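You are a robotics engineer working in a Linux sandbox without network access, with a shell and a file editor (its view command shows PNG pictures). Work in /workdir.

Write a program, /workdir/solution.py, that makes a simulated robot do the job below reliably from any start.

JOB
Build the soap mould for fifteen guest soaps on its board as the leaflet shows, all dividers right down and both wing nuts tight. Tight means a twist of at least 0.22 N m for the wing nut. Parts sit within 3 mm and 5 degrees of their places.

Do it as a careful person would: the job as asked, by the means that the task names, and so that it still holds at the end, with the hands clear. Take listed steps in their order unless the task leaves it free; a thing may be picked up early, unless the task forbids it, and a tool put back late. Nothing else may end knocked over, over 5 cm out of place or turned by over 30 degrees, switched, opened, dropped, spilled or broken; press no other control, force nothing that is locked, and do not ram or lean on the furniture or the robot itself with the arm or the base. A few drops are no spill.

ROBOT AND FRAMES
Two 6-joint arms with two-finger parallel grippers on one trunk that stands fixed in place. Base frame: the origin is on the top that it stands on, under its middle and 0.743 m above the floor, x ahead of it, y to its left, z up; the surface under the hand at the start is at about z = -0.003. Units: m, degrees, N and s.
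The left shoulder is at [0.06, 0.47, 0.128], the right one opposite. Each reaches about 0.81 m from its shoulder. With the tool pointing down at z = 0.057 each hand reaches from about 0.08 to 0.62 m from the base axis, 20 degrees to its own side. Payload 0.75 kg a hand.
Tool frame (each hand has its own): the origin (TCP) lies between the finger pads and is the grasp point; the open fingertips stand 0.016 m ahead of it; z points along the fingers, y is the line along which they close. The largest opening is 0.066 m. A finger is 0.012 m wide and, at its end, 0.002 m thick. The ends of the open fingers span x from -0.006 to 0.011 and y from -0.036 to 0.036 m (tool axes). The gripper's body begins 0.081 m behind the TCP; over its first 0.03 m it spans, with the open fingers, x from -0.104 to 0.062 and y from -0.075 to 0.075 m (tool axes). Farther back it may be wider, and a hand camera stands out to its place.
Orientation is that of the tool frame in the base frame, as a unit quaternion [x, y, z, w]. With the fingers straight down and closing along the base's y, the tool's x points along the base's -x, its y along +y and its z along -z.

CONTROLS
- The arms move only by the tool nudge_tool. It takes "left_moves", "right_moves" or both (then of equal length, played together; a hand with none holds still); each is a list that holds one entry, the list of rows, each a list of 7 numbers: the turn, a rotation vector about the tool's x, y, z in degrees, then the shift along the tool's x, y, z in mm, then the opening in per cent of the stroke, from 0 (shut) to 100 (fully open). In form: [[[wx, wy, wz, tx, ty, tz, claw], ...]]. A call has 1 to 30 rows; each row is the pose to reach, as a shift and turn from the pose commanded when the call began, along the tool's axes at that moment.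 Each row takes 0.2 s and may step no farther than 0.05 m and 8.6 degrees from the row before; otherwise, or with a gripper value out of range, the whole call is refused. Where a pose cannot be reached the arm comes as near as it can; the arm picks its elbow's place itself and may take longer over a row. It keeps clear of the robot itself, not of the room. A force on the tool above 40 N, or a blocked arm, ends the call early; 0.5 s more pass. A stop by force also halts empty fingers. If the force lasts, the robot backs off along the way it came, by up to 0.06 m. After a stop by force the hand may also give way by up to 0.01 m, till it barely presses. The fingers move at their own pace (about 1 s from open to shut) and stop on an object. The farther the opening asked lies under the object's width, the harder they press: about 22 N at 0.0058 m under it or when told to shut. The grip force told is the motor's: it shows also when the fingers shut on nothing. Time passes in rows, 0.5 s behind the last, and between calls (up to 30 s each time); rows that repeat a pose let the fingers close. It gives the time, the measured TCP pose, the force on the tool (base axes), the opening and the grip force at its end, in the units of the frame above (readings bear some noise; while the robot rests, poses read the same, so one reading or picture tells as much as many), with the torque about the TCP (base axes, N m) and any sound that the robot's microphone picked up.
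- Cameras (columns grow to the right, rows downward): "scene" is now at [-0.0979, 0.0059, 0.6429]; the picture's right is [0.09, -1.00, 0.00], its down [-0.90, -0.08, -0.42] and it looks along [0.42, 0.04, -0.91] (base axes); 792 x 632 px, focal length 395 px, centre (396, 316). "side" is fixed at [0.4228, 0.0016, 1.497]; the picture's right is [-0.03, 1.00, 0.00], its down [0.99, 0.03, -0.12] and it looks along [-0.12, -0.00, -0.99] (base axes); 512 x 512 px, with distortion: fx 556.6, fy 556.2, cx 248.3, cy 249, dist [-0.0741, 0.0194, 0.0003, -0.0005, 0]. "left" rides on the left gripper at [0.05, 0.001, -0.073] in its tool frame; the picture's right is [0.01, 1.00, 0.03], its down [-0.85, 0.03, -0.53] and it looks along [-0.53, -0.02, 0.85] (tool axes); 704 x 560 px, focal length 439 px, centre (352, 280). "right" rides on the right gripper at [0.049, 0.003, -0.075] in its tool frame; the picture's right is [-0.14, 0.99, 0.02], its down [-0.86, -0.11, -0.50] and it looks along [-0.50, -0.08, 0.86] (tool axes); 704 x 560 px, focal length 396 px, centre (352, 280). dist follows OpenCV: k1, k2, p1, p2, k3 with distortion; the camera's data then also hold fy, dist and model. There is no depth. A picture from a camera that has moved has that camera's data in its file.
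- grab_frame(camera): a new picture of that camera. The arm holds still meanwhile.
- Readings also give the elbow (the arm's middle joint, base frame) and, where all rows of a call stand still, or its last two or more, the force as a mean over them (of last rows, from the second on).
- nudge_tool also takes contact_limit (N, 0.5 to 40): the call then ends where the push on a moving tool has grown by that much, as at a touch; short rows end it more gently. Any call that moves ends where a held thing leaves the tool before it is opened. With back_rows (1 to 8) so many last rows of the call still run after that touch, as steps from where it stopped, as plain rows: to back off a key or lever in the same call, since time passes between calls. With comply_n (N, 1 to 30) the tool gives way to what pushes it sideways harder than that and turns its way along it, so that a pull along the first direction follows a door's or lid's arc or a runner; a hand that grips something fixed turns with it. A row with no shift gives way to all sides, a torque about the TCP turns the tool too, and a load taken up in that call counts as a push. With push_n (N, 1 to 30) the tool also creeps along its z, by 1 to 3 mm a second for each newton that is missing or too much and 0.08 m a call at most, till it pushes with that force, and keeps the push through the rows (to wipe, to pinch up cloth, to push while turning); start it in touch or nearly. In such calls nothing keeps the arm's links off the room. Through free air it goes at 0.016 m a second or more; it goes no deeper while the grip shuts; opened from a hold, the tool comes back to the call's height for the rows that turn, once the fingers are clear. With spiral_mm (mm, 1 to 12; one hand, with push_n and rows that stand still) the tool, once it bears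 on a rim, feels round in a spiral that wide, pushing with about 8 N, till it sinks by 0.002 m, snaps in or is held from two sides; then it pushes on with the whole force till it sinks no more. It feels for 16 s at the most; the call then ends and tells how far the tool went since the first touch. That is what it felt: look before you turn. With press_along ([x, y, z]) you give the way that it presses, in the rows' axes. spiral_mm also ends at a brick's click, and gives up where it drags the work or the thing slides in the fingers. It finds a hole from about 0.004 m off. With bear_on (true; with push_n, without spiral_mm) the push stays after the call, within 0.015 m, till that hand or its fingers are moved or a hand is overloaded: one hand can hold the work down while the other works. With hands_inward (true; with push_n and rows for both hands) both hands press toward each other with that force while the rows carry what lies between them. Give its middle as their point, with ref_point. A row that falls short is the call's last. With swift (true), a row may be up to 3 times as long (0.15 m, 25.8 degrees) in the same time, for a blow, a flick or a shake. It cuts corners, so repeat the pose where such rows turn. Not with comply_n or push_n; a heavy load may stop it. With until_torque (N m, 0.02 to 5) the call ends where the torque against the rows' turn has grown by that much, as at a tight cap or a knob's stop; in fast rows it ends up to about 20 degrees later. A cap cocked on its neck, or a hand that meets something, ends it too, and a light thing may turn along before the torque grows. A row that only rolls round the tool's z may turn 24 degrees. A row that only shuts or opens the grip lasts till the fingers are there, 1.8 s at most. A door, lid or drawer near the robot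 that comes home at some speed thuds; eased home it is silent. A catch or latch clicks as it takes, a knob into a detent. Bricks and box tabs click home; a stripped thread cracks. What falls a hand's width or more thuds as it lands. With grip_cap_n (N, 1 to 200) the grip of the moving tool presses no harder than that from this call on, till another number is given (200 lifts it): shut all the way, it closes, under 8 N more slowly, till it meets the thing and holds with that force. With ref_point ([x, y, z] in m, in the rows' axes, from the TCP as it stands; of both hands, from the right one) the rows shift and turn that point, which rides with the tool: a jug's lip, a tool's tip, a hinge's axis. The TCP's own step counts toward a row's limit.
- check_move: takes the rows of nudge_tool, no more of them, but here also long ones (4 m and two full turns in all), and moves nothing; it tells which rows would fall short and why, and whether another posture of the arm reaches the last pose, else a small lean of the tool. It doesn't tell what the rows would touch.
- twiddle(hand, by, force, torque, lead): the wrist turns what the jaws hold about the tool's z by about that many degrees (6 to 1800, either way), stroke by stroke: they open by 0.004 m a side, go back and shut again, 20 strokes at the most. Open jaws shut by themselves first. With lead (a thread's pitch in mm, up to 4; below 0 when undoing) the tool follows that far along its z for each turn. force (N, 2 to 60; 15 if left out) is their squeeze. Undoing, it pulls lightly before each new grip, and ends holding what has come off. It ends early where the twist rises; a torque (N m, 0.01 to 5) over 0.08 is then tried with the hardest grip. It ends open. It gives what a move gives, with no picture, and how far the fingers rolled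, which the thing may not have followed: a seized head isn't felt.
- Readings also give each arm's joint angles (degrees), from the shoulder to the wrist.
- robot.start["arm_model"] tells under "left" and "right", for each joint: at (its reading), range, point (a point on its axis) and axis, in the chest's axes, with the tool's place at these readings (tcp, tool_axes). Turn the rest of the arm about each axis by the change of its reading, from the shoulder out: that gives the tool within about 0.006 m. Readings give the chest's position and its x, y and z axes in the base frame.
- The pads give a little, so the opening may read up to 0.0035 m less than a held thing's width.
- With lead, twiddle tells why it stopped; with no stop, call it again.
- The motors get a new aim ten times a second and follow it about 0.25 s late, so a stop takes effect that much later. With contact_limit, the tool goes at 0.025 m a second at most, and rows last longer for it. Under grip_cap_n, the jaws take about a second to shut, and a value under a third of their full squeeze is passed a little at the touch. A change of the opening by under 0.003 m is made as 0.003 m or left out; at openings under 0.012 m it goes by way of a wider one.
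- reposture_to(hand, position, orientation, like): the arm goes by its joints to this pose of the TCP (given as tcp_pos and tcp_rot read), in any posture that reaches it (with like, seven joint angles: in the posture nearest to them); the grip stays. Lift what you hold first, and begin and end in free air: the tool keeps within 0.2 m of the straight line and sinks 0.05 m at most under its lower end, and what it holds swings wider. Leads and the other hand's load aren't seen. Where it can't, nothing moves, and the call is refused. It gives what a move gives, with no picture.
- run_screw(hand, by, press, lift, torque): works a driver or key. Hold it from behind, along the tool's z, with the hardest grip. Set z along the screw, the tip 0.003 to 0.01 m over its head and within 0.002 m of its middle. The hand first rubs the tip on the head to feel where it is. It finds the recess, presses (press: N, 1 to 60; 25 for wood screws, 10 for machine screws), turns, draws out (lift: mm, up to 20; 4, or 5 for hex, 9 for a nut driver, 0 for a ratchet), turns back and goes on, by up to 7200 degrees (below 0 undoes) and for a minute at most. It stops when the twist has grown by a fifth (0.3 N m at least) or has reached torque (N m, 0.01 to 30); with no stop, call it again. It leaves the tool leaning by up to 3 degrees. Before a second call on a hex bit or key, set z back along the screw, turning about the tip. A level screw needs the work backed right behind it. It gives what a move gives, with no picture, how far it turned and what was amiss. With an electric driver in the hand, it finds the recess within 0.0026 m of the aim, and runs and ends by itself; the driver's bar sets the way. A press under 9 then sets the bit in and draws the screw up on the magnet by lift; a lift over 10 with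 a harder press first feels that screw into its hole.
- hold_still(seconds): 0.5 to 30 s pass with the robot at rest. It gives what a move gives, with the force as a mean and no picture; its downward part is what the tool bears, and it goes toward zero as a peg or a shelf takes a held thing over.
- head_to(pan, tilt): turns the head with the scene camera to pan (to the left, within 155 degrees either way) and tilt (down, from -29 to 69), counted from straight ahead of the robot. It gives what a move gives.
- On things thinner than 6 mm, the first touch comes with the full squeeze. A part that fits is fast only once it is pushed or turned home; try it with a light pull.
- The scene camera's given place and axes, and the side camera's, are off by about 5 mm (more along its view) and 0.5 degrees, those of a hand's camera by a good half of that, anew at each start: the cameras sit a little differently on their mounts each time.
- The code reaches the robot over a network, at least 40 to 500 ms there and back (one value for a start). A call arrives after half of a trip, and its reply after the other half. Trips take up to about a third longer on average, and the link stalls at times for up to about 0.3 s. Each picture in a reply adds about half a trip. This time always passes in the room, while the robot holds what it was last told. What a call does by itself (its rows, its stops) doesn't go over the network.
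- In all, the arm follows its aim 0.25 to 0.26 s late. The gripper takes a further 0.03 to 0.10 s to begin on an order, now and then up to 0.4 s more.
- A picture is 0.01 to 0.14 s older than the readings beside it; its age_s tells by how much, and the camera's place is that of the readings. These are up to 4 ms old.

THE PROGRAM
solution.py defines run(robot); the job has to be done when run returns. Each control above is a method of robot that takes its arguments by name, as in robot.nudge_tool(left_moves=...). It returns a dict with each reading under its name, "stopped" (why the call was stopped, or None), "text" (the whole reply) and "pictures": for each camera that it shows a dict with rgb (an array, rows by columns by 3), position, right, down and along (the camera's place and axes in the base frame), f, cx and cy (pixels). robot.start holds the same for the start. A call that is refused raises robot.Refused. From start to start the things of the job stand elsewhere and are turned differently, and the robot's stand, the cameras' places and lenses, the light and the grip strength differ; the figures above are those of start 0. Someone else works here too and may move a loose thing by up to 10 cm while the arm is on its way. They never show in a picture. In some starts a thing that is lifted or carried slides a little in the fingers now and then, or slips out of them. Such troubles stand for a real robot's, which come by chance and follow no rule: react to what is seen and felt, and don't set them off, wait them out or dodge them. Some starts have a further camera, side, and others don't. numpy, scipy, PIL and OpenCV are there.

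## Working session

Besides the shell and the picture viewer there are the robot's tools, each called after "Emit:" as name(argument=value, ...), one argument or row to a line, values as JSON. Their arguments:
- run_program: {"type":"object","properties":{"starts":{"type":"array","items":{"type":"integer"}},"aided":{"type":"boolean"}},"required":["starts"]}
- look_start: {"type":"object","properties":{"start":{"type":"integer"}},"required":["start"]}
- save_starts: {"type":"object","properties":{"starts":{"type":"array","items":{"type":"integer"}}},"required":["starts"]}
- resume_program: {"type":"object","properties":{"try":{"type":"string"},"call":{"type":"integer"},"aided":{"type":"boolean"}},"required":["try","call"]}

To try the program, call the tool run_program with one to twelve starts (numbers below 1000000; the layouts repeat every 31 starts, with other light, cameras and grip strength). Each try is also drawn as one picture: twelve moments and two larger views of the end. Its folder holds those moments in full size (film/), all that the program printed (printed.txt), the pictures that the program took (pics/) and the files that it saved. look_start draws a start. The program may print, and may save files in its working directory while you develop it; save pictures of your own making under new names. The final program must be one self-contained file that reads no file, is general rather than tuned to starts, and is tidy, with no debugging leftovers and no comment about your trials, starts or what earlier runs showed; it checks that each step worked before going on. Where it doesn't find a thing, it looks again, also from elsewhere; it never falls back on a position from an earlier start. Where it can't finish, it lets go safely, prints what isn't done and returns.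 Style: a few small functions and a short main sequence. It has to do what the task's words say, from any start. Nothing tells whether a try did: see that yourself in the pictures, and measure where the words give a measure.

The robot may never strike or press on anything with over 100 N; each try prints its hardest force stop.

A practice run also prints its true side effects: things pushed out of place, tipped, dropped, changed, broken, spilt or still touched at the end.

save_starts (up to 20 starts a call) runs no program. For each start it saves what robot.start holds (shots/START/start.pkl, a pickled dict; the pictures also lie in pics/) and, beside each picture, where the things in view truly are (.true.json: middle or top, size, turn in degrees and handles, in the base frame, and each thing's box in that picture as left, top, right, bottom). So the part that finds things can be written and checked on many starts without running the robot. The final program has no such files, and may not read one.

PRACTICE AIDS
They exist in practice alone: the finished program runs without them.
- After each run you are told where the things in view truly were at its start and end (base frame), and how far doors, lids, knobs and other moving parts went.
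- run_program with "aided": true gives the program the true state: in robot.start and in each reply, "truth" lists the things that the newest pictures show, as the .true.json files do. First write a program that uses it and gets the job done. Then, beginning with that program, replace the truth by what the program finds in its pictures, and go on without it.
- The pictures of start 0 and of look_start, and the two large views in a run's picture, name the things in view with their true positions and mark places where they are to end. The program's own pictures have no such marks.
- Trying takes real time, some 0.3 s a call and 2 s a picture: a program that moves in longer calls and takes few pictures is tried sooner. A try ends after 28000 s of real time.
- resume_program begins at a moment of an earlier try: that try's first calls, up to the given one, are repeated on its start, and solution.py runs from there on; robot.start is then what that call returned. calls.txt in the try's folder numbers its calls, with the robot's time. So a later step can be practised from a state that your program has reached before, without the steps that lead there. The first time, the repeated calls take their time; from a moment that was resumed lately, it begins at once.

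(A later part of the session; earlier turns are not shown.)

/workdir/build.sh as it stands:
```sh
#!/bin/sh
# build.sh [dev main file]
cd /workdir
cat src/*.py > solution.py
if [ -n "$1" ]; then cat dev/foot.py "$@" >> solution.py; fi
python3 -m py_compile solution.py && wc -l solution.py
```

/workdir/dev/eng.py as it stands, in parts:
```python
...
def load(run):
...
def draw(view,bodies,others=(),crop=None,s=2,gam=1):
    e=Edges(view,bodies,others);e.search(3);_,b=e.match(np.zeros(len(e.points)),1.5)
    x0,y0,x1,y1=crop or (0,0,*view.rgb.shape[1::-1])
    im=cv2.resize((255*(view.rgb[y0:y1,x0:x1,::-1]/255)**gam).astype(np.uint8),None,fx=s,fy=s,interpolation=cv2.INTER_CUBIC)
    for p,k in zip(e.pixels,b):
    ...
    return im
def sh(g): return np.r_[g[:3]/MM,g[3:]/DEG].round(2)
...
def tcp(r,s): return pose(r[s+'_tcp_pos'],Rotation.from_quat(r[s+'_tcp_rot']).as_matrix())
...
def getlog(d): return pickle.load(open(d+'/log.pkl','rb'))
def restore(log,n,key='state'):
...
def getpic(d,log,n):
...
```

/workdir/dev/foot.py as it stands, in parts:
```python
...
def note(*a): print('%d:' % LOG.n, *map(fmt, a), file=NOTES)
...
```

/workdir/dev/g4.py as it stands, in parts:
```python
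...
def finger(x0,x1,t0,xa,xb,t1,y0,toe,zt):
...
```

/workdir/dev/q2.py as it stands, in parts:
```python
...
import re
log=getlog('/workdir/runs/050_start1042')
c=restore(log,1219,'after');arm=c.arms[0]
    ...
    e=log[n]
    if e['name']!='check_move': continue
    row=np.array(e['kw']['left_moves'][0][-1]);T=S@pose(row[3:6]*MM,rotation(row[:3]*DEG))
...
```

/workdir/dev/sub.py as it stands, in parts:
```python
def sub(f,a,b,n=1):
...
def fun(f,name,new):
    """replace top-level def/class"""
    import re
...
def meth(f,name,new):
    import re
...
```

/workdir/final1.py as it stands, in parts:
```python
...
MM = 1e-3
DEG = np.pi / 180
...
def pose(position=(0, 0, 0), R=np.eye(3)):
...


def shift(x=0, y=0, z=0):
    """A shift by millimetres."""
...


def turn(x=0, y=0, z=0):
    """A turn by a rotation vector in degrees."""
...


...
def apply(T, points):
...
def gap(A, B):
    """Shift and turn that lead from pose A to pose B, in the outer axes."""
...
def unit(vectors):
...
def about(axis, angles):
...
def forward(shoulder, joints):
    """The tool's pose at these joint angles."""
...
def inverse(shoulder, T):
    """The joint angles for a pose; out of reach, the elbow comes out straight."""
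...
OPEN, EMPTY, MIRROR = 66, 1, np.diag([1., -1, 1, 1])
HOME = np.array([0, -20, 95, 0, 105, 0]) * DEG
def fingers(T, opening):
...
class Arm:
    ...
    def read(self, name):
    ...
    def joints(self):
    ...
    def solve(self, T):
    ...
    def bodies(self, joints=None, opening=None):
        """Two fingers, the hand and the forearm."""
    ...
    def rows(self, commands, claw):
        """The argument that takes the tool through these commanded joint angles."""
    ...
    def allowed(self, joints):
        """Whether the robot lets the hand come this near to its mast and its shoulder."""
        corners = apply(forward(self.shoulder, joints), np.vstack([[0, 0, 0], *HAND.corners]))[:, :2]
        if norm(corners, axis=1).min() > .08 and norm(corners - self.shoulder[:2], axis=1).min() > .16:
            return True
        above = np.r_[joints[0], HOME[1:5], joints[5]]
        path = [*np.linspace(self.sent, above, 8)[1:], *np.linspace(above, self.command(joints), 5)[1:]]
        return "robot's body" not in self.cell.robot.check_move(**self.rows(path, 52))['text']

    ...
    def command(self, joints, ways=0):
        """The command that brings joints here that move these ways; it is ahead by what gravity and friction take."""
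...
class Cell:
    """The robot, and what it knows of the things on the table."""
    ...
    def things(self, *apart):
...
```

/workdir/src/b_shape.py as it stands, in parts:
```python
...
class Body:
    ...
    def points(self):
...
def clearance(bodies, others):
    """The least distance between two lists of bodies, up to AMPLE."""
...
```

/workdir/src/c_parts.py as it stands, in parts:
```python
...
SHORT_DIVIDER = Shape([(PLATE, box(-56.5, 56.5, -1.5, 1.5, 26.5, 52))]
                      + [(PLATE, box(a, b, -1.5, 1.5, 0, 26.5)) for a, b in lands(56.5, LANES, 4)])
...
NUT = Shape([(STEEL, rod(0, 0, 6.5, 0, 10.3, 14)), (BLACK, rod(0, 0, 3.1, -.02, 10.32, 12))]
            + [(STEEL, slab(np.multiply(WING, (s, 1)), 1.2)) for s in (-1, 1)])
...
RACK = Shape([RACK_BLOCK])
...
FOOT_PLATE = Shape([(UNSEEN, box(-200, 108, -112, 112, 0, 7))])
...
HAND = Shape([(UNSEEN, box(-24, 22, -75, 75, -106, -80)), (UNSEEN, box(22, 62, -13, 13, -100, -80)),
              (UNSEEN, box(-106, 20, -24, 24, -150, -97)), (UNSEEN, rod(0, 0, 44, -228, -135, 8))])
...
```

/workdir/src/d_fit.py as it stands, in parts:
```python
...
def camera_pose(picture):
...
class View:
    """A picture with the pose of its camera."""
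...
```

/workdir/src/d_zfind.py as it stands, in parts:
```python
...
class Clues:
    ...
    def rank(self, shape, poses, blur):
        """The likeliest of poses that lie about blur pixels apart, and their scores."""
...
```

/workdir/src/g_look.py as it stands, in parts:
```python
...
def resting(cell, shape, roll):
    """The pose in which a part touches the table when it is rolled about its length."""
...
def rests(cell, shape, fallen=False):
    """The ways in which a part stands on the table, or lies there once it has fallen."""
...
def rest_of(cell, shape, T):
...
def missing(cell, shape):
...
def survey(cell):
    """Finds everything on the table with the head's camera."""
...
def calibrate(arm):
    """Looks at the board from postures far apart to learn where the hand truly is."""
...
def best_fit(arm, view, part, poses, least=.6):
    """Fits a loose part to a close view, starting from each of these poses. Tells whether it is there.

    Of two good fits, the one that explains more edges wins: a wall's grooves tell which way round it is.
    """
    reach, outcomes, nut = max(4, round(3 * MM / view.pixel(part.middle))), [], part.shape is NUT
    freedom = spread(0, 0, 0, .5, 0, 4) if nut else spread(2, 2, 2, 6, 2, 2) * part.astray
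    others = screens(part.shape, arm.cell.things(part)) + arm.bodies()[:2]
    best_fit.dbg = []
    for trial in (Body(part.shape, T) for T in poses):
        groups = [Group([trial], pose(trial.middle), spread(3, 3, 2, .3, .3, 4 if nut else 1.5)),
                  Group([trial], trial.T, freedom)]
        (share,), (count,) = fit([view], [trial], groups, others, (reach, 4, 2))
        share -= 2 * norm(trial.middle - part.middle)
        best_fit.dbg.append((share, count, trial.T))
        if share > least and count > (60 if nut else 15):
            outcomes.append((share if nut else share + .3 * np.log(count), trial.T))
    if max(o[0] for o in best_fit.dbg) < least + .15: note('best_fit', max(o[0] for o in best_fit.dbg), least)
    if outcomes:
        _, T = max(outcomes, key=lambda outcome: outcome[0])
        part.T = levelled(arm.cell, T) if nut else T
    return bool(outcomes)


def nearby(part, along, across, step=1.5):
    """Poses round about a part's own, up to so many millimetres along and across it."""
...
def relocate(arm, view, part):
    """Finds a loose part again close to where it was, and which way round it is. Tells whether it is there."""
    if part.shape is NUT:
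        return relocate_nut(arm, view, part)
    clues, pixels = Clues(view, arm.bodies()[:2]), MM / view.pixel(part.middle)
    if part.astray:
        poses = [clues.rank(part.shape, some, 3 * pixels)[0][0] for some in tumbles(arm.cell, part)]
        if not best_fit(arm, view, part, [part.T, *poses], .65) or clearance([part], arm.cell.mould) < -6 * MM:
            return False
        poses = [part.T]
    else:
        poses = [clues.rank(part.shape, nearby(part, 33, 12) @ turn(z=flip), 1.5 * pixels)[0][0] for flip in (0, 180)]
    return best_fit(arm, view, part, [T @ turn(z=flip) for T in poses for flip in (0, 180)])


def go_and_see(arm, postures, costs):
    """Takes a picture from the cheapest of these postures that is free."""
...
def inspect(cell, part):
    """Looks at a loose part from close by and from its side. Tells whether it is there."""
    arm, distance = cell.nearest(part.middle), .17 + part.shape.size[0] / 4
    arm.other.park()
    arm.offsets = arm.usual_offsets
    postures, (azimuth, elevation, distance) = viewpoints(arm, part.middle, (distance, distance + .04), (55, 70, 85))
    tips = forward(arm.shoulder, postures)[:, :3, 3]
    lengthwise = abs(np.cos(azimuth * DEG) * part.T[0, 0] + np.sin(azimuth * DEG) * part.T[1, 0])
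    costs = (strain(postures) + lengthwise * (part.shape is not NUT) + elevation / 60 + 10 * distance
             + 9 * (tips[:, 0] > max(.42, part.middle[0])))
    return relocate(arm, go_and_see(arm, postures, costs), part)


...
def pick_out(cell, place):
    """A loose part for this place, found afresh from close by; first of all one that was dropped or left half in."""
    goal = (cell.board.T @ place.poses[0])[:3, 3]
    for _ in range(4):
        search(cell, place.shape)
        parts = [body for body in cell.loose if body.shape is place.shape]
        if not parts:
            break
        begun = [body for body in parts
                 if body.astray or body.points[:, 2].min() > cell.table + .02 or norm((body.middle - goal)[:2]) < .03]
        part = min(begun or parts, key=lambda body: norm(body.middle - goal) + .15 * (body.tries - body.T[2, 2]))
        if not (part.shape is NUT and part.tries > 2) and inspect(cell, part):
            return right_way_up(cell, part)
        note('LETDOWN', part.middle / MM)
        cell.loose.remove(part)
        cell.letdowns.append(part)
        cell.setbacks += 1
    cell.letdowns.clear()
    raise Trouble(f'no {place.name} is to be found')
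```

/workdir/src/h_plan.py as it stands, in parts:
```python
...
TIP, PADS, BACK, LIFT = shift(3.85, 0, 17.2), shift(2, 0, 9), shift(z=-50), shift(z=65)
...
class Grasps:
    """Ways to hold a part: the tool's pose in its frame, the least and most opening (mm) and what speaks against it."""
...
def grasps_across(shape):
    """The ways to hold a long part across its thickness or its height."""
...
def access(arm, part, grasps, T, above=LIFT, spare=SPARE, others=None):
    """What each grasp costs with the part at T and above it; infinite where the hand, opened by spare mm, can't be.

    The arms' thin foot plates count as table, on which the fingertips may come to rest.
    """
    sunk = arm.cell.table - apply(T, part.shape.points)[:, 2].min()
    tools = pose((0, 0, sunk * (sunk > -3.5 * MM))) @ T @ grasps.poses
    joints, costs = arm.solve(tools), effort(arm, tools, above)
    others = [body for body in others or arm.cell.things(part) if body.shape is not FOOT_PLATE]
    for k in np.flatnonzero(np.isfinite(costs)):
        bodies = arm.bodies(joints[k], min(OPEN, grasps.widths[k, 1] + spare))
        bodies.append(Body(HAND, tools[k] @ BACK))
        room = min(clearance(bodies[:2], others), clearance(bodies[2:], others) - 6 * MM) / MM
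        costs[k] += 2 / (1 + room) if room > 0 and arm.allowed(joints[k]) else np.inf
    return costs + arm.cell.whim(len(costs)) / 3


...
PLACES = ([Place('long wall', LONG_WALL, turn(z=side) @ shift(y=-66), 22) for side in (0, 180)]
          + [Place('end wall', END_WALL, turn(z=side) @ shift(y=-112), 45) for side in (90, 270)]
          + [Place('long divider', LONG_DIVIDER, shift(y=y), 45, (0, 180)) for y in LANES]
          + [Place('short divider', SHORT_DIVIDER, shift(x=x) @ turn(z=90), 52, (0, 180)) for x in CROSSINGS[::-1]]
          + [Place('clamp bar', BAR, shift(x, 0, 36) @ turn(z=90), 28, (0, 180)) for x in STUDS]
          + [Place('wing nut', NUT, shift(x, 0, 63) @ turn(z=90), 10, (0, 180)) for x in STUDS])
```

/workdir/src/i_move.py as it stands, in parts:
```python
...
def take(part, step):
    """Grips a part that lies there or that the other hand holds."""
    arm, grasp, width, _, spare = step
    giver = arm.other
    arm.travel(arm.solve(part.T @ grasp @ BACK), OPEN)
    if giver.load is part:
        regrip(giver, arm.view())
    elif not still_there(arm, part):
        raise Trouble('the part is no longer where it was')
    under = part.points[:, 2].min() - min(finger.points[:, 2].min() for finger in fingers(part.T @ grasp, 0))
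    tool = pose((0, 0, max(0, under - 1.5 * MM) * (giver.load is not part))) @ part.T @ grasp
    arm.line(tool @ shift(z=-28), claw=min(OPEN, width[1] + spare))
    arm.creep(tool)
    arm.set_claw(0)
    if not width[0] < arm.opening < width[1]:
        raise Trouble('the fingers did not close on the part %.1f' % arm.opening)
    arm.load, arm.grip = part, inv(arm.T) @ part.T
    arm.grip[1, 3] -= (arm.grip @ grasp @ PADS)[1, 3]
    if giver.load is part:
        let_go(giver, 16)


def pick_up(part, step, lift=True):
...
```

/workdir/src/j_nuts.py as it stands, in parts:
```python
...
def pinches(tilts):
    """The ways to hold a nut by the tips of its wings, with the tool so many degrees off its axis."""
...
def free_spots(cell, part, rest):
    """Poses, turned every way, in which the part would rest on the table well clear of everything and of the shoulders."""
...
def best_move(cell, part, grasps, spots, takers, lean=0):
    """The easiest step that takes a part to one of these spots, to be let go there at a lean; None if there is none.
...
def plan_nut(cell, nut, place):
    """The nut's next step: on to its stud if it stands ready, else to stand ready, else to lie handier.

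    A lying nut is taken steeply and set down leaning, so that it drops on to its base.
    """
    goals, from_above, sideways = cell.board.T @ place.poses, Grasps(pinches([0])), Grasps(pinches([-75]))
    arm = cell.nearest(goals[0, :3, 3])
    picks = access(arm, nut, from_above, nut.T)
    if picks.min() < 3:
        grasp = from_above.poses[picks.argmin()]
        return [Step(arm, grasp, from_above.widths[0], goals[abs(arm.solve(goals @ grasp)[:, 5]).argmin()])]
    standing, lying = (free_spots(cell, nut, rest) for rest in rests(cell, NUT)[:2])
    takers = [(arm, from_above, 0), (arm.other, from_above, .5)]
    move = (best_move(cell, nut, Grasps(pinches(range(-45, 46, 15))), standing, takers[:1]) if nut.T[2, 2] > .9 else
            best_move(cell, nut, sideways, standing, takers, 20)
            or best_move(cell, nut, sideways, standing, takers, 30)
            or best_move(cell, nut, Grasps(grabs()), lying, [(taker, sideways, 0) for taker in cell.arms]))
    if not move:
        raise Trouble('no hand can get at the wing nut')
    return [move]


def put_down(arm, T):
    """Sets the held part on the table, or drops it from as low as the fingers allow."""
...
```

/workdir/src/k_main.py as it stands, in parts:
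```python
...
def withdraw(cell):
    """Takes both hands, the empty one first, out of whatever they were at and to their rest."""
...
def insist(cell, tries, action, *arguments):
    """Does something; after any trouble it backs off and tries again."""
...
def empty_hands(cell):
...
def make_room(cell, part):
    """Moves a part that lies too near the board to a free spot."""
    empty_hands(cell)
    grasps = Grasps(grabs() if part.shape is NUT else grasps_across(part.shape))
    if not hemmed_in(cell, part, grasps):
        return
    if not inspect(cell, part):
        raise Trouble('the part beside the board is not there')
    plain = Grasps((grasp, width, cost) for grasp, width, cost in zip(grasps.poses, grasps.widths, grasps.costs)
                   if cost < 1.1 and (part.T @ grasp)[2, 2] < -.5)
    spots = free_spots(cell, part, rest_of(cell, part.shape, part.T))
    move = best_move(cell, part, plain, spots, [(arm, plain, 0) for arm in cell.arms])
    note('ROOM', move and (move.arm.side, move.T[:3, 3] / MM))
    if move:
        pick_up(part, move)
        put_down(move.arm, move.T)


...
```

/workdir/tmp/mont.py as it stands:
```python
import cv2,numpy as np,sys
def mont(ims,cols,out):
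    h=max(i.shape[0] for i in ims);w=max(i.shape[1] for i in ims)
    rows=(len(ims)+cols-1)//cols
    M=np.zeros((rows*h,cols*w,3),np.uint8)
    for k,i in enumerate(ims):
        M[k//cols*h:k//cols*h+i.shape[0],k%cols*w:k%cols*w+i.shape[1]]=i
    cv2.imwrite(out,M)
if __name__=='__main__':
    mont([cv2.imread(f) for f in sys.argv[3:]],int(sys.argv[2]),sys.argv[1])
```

```bash
cd /workdir/dev && cat > q3.py <<'E'
from eng import *
d='/workdir/runs/050_start1010';log=getlog(d)
n=next(k for k in range(818,846) if log[k]['name']=='grab_frame');print(n)
ims=[]
for p in (getpic(d,log,n),dict(json.load(open('/workdir/runs/049_start1010/pics/752_right.json')),rgb=cv2.imread('/workdir/runs/049_start1010/pics/752_right.png')[...,::-1])):
    c=restore(log,n);arm=c.arms[1]
    m0=inv(tcp(log[0]['r'],'right'))@camera_pose(log[0]['r']['pictures']['right'])
    j=inverse(arm.told_shoulder,camera_pose(p)@inv(m0))+arm.offsets
    T=forward(arm.shoulder,j);v=View(p,T@arm.mount)
    told=camera_pose(p)@inv(m0);c.reading=dict(c.reading,right_tcp_pos=told[:3,3],right_tcp_rot=Rotation.from_matrix(told[:3,:3]).as_quat())
    part=next(b for b in c.loose if b.shape is SHORT_DIVIDER);T0=part.T
    ims.append(draw(v,[part],c.things(part)+arm.bodies()[:2],s=1))
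    print(relocate(arm,v,part),[(round(a,2),round(b)) for a,b,_ in best_fit.dbg],sh(gap(T0,part.T)),j/DEG)
    ims.append(draw(v,[part],c.things(part)+arm.bodies()[:2],s=1))
mont([cv2.resize(i,None,fx=.8,fy=.8) for i in ims],2,'/workdir/tmp/m.png')
E
python3 q3.py
```

```text
821
True [(np.float64(0.93), 127), (np.float64(0.93), 127), (np.float64(0.93), 127), (np.float64(0.93), 127)] [ -1.83   0.35   3.76   0.02   0.23 179.94] [-46.55   7.16 124.09  32.76  90.99  30.81]
True [(np.float64(0.96), 130), (np.float64(0.96), 130), (np.float64(0.96), 130), (np.float64(0.96), 130)] [ -1.68  -0.02   3.64  -0.09   0.47 179.91] [-41.32   3.89 128.93  36.17  87.56  32.92]
```

View /workdir/tmp/m.png

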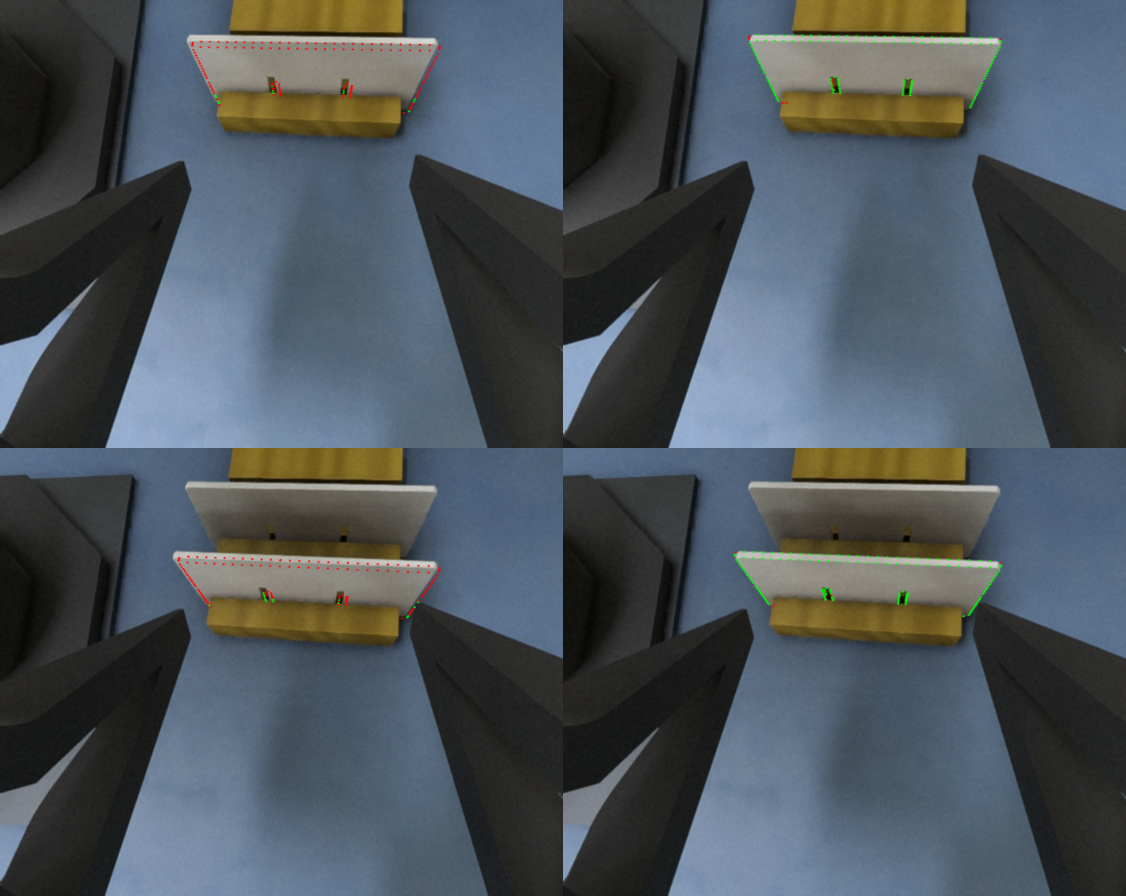

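```bash
cd /workdir/dev && sed -i 's/range(818,846)/range(709,761)/; s/part=next(b for b in c.loose if b.shape is SHORT_DIVIDER)/part=next(b for b in c.loose if b.shape is SHORT_DIVIDER)/' q3.py && python3 q3.py
```

```text
713
True [(np.float64(0.93), 126), (np.float64(0.93), 126), (np.float64(0.93), 126), (np.float64(0.93), 126)] [ -1.76   0.24   3.15  -0.12   0.28 179.89] [-41.41   3.74 128.96  36.19  87.69  33.01]
True [(np.float64(0.92), 127), (np.float64(0.92), 127), (np.float64(0.92), 127), (np.float64(0.92), 127)] [-1.68  0.08  3.54 -0.19 -0.04 -0.1 ] [-41.32   3.89 128.93  36.17  87.56  32.92]
```

View /workdir/tmp/m.png

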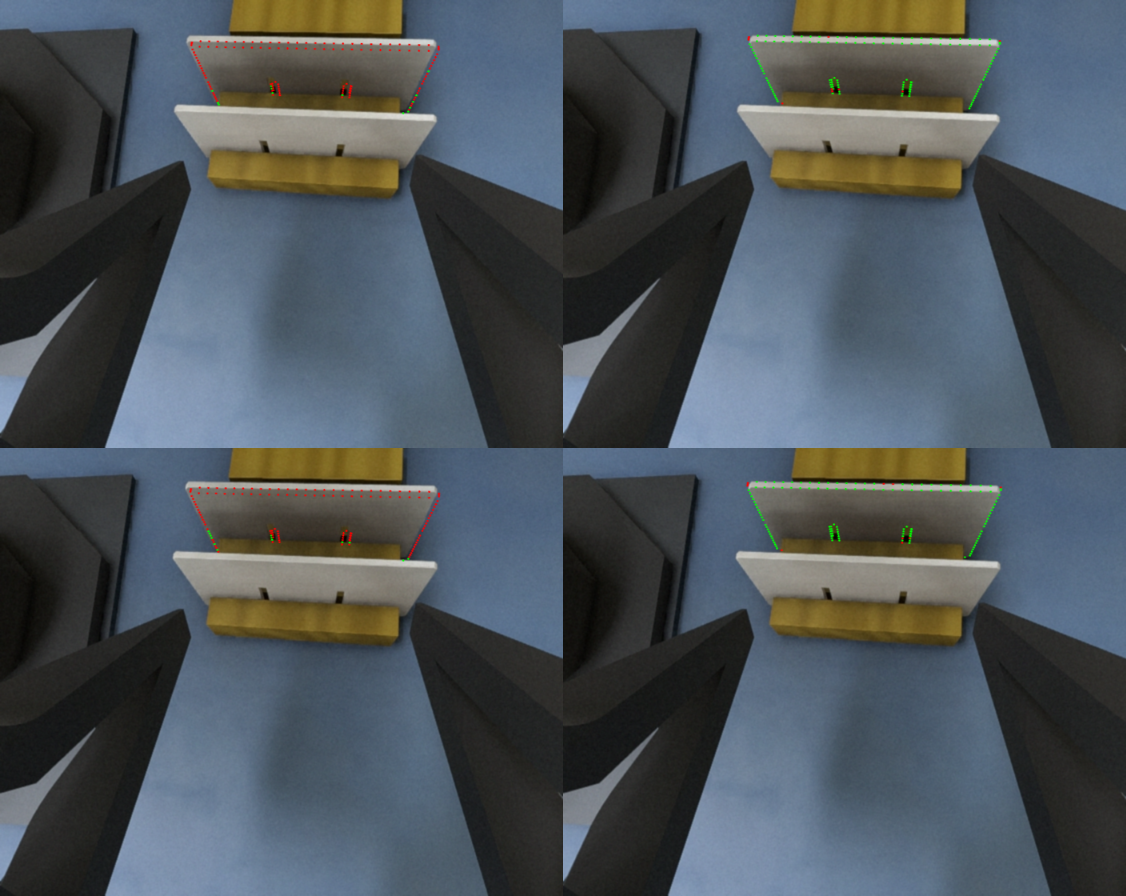

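```bash
cd /workdir/dev && cat > q4.py <<'E'
from eng import *
d='/workdir/runs/050_start1010';log=getlog(d);n=713
p=dict(json.load(open('/workdir/runs/049_start1010/pics/752_right.json')),rgb=cv2.imread('/workdir/runs/049_start1010/pics/752_right.png')[...,::-1])
rng=np.random.default_rng(0);out=[]
for k in range(30):
    c=restore(log,n);arm=c.arms[1]
    m0=inv(tcp(log[0]['r'],'right'))@camera_pose(log[0]['r']['pictures']['right'])
    told=camera_pose(p)@inv(m0);c.reading=dict(c.reading,right_tcp_pos=told[:3,3],right_tcp_rot=Rotation.from_matrix(told[:3,:3]).as_quat())
    v=View(p,arm.T@arm.mount)
    part=next(b for b in c.loose if b.shape is SHORT_DIVIDER);T0=part.T
    e=rng.normal(size=4)*1.2;part.T=shift(*e[:3])@T0@turn(z=e[3]/2)
    ok=relocate(arm,v,part);out.append('%s%.2f'%('' if ok else 'X',max(a for a,b,_ in best_fit.dbg))+('' if ok and abs(sh(gap(T0,part.T))[:3]-[-1.7,0,3.5]).max()<1 else str(e[:3])+str(sh(gap(T0,best_fit.dbg[0][2]))[:3])))
print(*out)
E
time python3 q4.py
```

```text
0.93 0.93 0.92 0.92 0.93 X0.57[-0.15  1.64 -0.8 ][-1.64  0.04  0.11] 0.92 X0.57[-0.55  0.26 -1.21][-1.64  0.04  0.11] X0.57[-0.19  0.65  0.26][-1.64  0.04  0.13] 0.93 0.92 0.92 0.92 X0.57[-0.01  0.79 -1.55][-1.64  0.05  0.09] 0.92 0.93 0.92 0.93 0.93 0.92 0.92 0.92 0.92 0.93 0.93 0.93 0.92 0.93 0.93 0.92
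real	0m20.892s
user	0m29.643s
sys	0m2.056s
```

```bash
cd /workdir/dev && cat sub.py | head -20; cat > e1.py <<'E'
from sub import *
sub('g_look',"""        poses = [clues.rank(part.shape, nearby(part, 33, 12) @ turn(z=flip), 1.5 * pixels)[0][0] for flip in (0, 180)]
""","""        poses = [clues.rank(part.shape, shift(z=z) @ nearby(part, 33, 12) @ turn(z=flip), 1.5 * pixels)[0][0]
                 for z, flip in product((0, -4, 4), (0, 180))]
""")
E
python3 e1.py; sed -i 's/rng.normal(size=4)\*1.2/rng.normal(size=4)*1.8/' q4.py; time python3 q4.py
```

```text
def sub(f,a,b,n=1):
    f='/workdir/src/'+f+'.py' if '/' not in f else f
    s=open(f).read();assert s.count(a)>=1,(f,a);open(f,'w').write(s.replace(a,b) if n==0 else s.replace(a,b,n))
def fun(f,name,new):
    """replace top-level def/class"""
    import re
    f='/workdir/src/'+f+'.py';s=open(f).read()
    m=re.search(r'^(def|class) %s\b.*?(?=^\S|\Z)'%name,s,re.S|re.M);assert m,name
    open(f,'w').write(s[:m.start()]+(new.strip('\n')+'\n\n\n' if new else '')+s[m.end():])
def meth(f,name,new):
    import re
    f='/workdir/src/'+f+'.py';s=open(f).read()
    m=re.search(r'^    def %s\b.*?\n\n(?=    \S|\n|\S|\Z)'%name,s,re.S|re.M);assert m,name
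    open(f,'w').write(s[:m.start()]+(new.strip('\n')+'\n\n' if new else '')+s[m.end():])
0.93 0.93 0.92 0.91 0.92 0.92 0.92 0.92 0.93 0.93 0.94 0.93 0.92 0.92 0.93 0.93 0.93 0.92 0.94 0.94 0.93 0.93 0.92 0.93 0.92 0.93 0.93 0.92 0.93 0.93
real	0m54.098s
user	1m21.859s
sys	0m4.212s
```

```bash
cd /workdir/dev && cat > e2.py <<'E'
from sub import *
fun('j_nuts','grabs','''
def grabs(rest):
    """The ways to get hold of a nut just to move it: by both wings, or by the base and one wing, straight or askew.

    The fingers close level, and never between the wings, where they would wedge.
    """
    for side, bearing, lean, flip in product((-1, 1), np.arange(0, 91, 15) * DEG, (-40, -28, -15, 15, 28, 40), (0, 180)):
        line = shift(z=12) @ pose(R=rest[:3, :3].T @ about(2, side * bearing)) @ shift(x=9 * side * np.cos(bearing))
        cost = 2 * np.sin(2 * bearing) + (abs(lean) - 20) / 20 * (1 + 2 * np.sin(bearing)) + 1
        yield line @ turn(y=180 + lean) @ turn(z=flip) @ shift(z=6) @ inv(TIP), (7, 38), cost
''')
sub('j_nuts',"""    standing, lying = (free_spots(cell, nut, rest) for rest in rests(cell, NUT)[:2])
""","""    rest = rest_of(cell, NUT, nut.T)
    standing, lying = free_spots(cell, nut, resting(cell, NUT, 0)), free_spots(cell, nut, rest)
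""")
sub('j_nuts',"Grasps(grabs()), lying","Grasps(grabs(rest)), lying")
sub('k_main',"""    grasps = Grasps(grabs() if part.shape is NUT else grasps_across(part.shape))
""","""    rest = rest_of(cell, part.shape, part.T)
    grasps = Grasps(grabs(rest) if part.shape is NUT else grasps_across(part.shape))
""")
sub('f_arm','''        """Whether the robot lets the hand come this near to its mast and its shoulder."""
        corners = apply(forward(self.shoulder, joints), np.vstack([[0, 0, 0], *HAND.corners]))[:, :2]
        if norm(corners, axis=1).min() > .08 and norm(corners - self.shoulder[:2], axis=1).min() > .16:
            return True
        above = np.r_[joints[0], HOME[1:5], joints[5]]
        path = [*np.linspace(self.sent, above, 8)[1:], *np.linspace(above, self.command(joints), 5)[1:]]
''','''        """Whether the robot lets the hand come this near to its mast and its shoulder, and a little nearer."""
        T = forward(self.shoulder, joints)
        corners = apply(T, np.vstack([[0, 0, 0], *HAND.corners]))[:, :2]
        if norm(corners, axis=1).min() > .08 and norm(corners - self.shoulder[:2], axis=1).min() > .16:
            return True
        above = np.r_[joints[0], HOME[1:5], joints[5]]
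        nearer = self.solve(shift(*6 * unit(self.shoulder[:2] - T[:2, 3])) @ T)
        path = [*np.linspace(self.sent, above, 8)[1:], *np.linspace(above, self.command(nearer), 9)[1:], self.command(joints)]
''')
E
python3 e2.py; cat md.py | head -50; python3 - <<'E'
import json,glob,numpy as np
for i in range(31):
    t=json.load(open(f'/workdir/shots/{i}/pics/000_scene.true.json'))['things']
    n=[x for x in t if 'nut' in x['name']]
    if i==0: print(n)
    print(i,[(int(np.hypot(x.get('middle',x.get('top'))[0]-.06,abs(x.get('middle',x.get('top'))[1])-.47)*1e3)) for x in n],end='; ')
E
```

```text
_pick = pick_up
DROP = [0]
def pick_up(part, step, lift=True):
    _pick(part, step, lift)
    if DROP[0] and lift:
        DROP[0] -= 1; arm = step.arm
        if part.shape is not NUT:
            M = part.T @ pose(part.shape.middle)
            T = M @ turn(x=np.random.choice([-18, 18])) @ inv(M) @ arm.T
            if np.isfinite(strain(arm.solve(T))): arm.line(T)
        arm.load = None; arm.set_claw(OPEN); note('DROPPED', name_of(part))
        raise Trouble('dropped')
del PLACES[4:10]
def tighten(*a): pass
_build = build
def build(cell):
    DROP[0] = 1
    for place in _build(cell):
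        DROP[0] = 1
        yield place
[{'name': 'wing nut', 'centre': [0.111, 0.342, 0.003], 'size': [0.036, 0.014, 0.021], 'yaw': -139.0, 'tilt': 90, 'foot_top_z': [-0.003, 0.01], 'box': [201, 342, 219, 360]}, {'name': 'wing nut', 'centre': [0.186, 0.316, 0.003], 'size': [0.036, 0.014, 0.021], 'yaw': 96.0, 'tilt': 90, 'foot_top_z': [-0.003, 0.01], 'box': [227, 305, 248, 317]}]Traceback (most recent call last):
  File "<stdin>", line 6, in <module>
TypeError: 'NoneType' object is not subscriptable
```

```bash
cd /workdir/dev && python3 - <<'E'
import json,glob,numpy as np
for i in range(31):
    t=json.load(open(f'/workdir/shots/{i}/pics/000_scene.true.json'))['things']
    n=[x for x in t if 'nut' in x['name']]
    print(i,[(int(np.hypot(x['centre'][0]-.06,abs(x['centre'][1])-.47)*1e3)) for x in n],end='; ')
E
grep -l "PLAN wing nut .* \(8[0-9]\|9[0-9]\|1[0-3][0-9]\|[56][0-9]\)\]\]" ../runs/03[5-9]*/notes.txt ../runs/04*/notes.txt | tr '\n' ' '
```

```text
0 [137, 198]; 1 [369, 210]; 2 [139, 147]; 3 [160, 203]; 4 [299, 190]; 5 [416, 287]; 6 [248, 163]; 7 [337, 247]; 8 [129, 200]; 9 [471, 347]; 10 [200, 364]; 11 [238, 276]; 12 [229, 132]; 13 [177, 213]; 14 [247, 161]; 15 [275, 197]; 16 [251, 164]; 17 [290, 194]; 18 [291, 334]; 19 [143, 271]; 20 [266, 182]; 21 [133, 167]; 22 [260, 200]; 23 [340, 259]; 24 [388, 244]; 25 [221, 398]; 26 [185, 216]; 27 [374, 214]; 28 [284, 231]; 29 [272, 171]; 30 [180, 351]; ../runs/036_start33/notes.txt ../runs/036_start38/notes.txt ../runs/036_start44/notes.txt ../runs/036_start50/notes.txt ../runs/037_start45/notes.txt ../runs/037_start54/notes.txt ../runs/037_start58/notes.txt ../runs/038_start57/notes.txt ../runs/038_start61/notes.txt ../runs/038_start74/notes.txt ../runs/038_start78/notes.txt ../runs/040_start100/notes.txt ../runs/040_start105/notes.txt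 ../runs/040_start91/notes.txt ../runs/040_start93/notes.txt ../runs/040_start94/notes.txt ../runs/040_start95/notes.txt ../runs/040_start99/notes.txt ../runs/041_start5/notes.txt ../runs/042_start0/notes.txt ../runs/042_start14/notes.txt ../runs/042_start7/notes.txt 
```

```bash
cd /workdir/dev && cat > q5.py <<'E'
from eng import *
import re
from collections import Counter
C=Counter()
for a in ('050_start1042','050_start1010','050_start1008'):
    for e in getlog('/workdir/runs/'+a):
        if e['name']=='check_move': C[re.sub(r'short by [\d.]+ m and [\d.]+ degrees|; it does with.*','',e['r']['text'].replace('\n',' '))[:230]]+=1; last=e
for k,v in C.most_common(14): print(v,k)
print(last['r'].keys())
E
python3 q5.py
```

```text
2233 every row is in reach
142 left hand would fall short: row 11 (row 11: the arm would meet the robot's body; ; no clear posture reaches the last pose from here)
124 left hand would fall short: row 11 (row 11: the arm would meet the robot's body; ; no clear posture reaches the last pose from here
29 left hand would fall short: row 9, 10, 11 (row 9: the arm would meet the other arm; ; no clear posture reaches the last pose from here
21 left hand would fall short: row 10, 11 (row 10: the arm would meet the other arm; ; no clear posture reaches the last pose from here
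16 left hand would fall short: row 11 (row 11: the arm would meet the other arm; ; no clear posture reaches the last pose from here
13 right hand would fall short: row 11 (row 11: the arm would meet the robot's body; ; no clear posture reaches the last pose from here
10 right hand would fall short: row 11 (row 11: the arm would meet the other arm; ; another posture of the arm reaches the last pose)
10 right hand would fall short: row 11 (row 11: the arm would meet the other arm; ; no clear posture reaches the last pose from here
4 left hand would fall short: row 11 (row 11: the arm would meet the other arm; ; another posture of the arm reaches the last pose)
2 right hand would fall short: row 10, 11 (row 10: the arm would meet the other arm; ; no clear posture reaches the last pose from here
1 left hand would fall short: row 10, 11 (row 10: the arm would meet the robot's body; ; no clear posture reaches the last pose from here
dict_keys(['stopped', 'text', 'every row is in reach', 'truth', 'pictures'])
```

```bash
cd /workdir/dev && cat > e3.py <<'E'
from sub import *
meth('f_arm','allowed','''
    def cramp(self, joints):
        """The cost of coming this near to the mast and the shoulder: high if the robot barely allows it, else none or infinite."""
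        T = forward(self.shoulder, joints)
        corners = apply(T, np.vstack([[0, 0, 0], *HAND.corners]))[:, :2]
        if norm(corners, axis=1).min() > .08 and norm(corners - self.shoulder[:2], axis=1).min() > .16:
            return 0
        above = np.r_[joints[0], HOME[1:5], joints[5]]
        path = [*np.linspace(self.sent, above, 8)[1:], *np.linspace(above, self.command(joints), 5)[1:]]
        nearer = self.solve(shift(*7 * unit(self.shoulder[:2] - T[:2, 3])) @ T)
        verdict = self.cell.robot.check_move(**self.rows([*path, self.command(nearer)], 52))['text']
        return 0 if "robot's body" not in verdict else 2 if f'row {len(path) + 1}:' in verdict else np.inf
''')
sub('f_arm','''"""The cost of coming this near to the mast and the shoulder: high if the robot barely allows it, else none or infinite."""''','''"""The cost of coming this near to the mast or the shoulder: high if the robot barely allows it, infinite if not."""''')
sub('h_plan',"2 / (1 + room) if room > 0 and arm.allowed(joints[k]) else np.inf","2 / (1 + room) + arm.cramp(joints[k]) if room > 0 else np.inf")
sub('h_plan','''    The arms' thin foot plates count as table, on which the fingertips may come to rest.
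''','''    The arms' foot plates are so thin that, at a pinch, the fingertips may come to rest on them.
''')
sub('h_plan',"""    others = [body for body in others or arm.cell.things(part) if body.shape is not FOOT_PLATE]
""","""    plates = [body for body in arm.cell.fixtures if body.shape is FOOT_PLATE]
    others = [body for body in others or arm.cell.things(part) if body not in plates]
""")
sub('h_plan',"2 / (1 + room) + arm.cramp(joints[k]) if room > 0 else np.inf","2 / (1 + room) + 2 * (clearance(bodies[:2], plates) < 0) + arm.cramp(joints[k]) if room > 0 else np.inf")
sub('i_move',"""    under = part.points[:, 2].min() - min(finger.points[:, 2].min() for finger in fingers(part.T @ grasp, 0))
    tool = pose((0, 0, max(0, under - 1.5 * MM) * (giver.load is not part))) @ part.T @ grasp
    arm.line(tool @ shift(z=-28), claw=min(OPEN, width[1] + spare))
""","""    tool, claw = part.T @ grasp, min(OPEN, width[1] + spare)
    under = part.points[:, 2].min() - min(finger.points[:, 2].min() for finger in fingers(tool, claw))
    tool = pose((0, 0, max(0, under - 1.5 * MM) * (giver.load is not part))) @ tool
    arm.line(tool @ shift(z=-28), claw=claw)
""")
sub('g_look',"count > (60 if nut else 15)","count > (60 if nut or part.astray else 15)")
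sub('g_look',"""        if not best_fit(arm, view, part, [part.T, *poses], .65) or clearance([part], arm.cell.mould) < -6 * MM:
""","""        solid = [body for body in arm.cell.things(part) if body.shape not in (RACK, FOOT_PLATE)]
        if not best_fit(arm, view, part, [part.T, *poses], .65) or clearance([part], solid) < -8 * MM:
""")
sub('g_look','''    """Looks at a loose part from close by and from its side. Tells whether it is there."""''','''    """Looks at a loose part from close by and from its side, if need be from a second place. Tells whether it is there."""''')
sub('g_look',"""    return relocate(arm, go_and_see(arm, postures, costs), part)
""","""    for _ in range(1 if part.astray else 2):
        if relocate(arm, go_and_see(arm, postures, costs), part):
            return True
        costs += 2 * (norm(postures - arm.joints, axis=1) < 30 * DEG)
    return False
""")
sub('g_look',"""    cell.letdowns.clear()
""","""    if missing(cell, place.shape):
        cell.loose += [body for body in cell.letdowns if body.shape is place.shape and not body.astray][-1:]
    cell.letdowns.clear()
""")
E
python3 e3.py; cat > mg.py <<'E'
_take = take
def take(part, step):
    try: _take(part, step)
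    finally:
        if part.shape is NUT: note('  grip', step.arm.opening, step.arm.read('force'), part.T[2, :3])
def main(robot):
    cell = Cell(robot)
    withdraw(cell); survey(cell)
    for arm in cell.arms: calibrate(arm)
    place = PLACES[-1]; rng = np.random.default_rng(int(cell.table * 1e9) % 1000)
    def once(k):
        empty_hands(cell)
        nuts = [b for b in cell.loose if b.shape is NUT]
        for b in nuts: b.tries = 0
        if len(nuts) > 1: nuts[k % 2].tries = 2
        nut = pick_out(cell, place); rest = rest_of(cell, NUT, nut.T)
        keys = list(product((-1, 1), range(0, 91, 15), (-40, -28, -15, 15, 28, 40), (0, 180)))
        G = Grasps(grabs(rest))
        if k > 1:
            b, l = rng.choice([0, 0, 0, 15, 15, 30, 45, 60, 75]), rng.choice([15, 28, 40])
            G = Grasps((p, w, 0) for p, w, key in zip(G.poses, G.widths, keys) if key[1] == b and abs(key[2]) == l); keys = [key for key in keys if key[1] == b and abs(key[2]) == l]
        spots = free_spots(cell, nut, rest); spots = spots[rng.permutation(len(spots))[:40]]
        move = best_move(cell, nut, G, spots, [(a, Grasps(pinches([-75])), 0) for a in cell.arms])
        if not move: return note('no move')
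        note('GRAB', keys[int(np.argmin(norm(G.poses - move.grasp, axis=(1, 2))))], best_move.dbg, nut.middle / MM)
        pick_up(nut, move); put_down(move.arm, move.T)
        T = nut.T; ok = inspect(cell, nut); note('  found', ok, sh(gap(T, nut.T)).round())
    for k in range(10):
        try: insist(cell, 3, once, k)
        except Trouble: insist(cell, 3, withdraw, cell)
        cell.setbacks = 0
    withdraw(cell)
E
cd .. && ./build.sh dev/mg.py
```

```text
1922 solution.py
```

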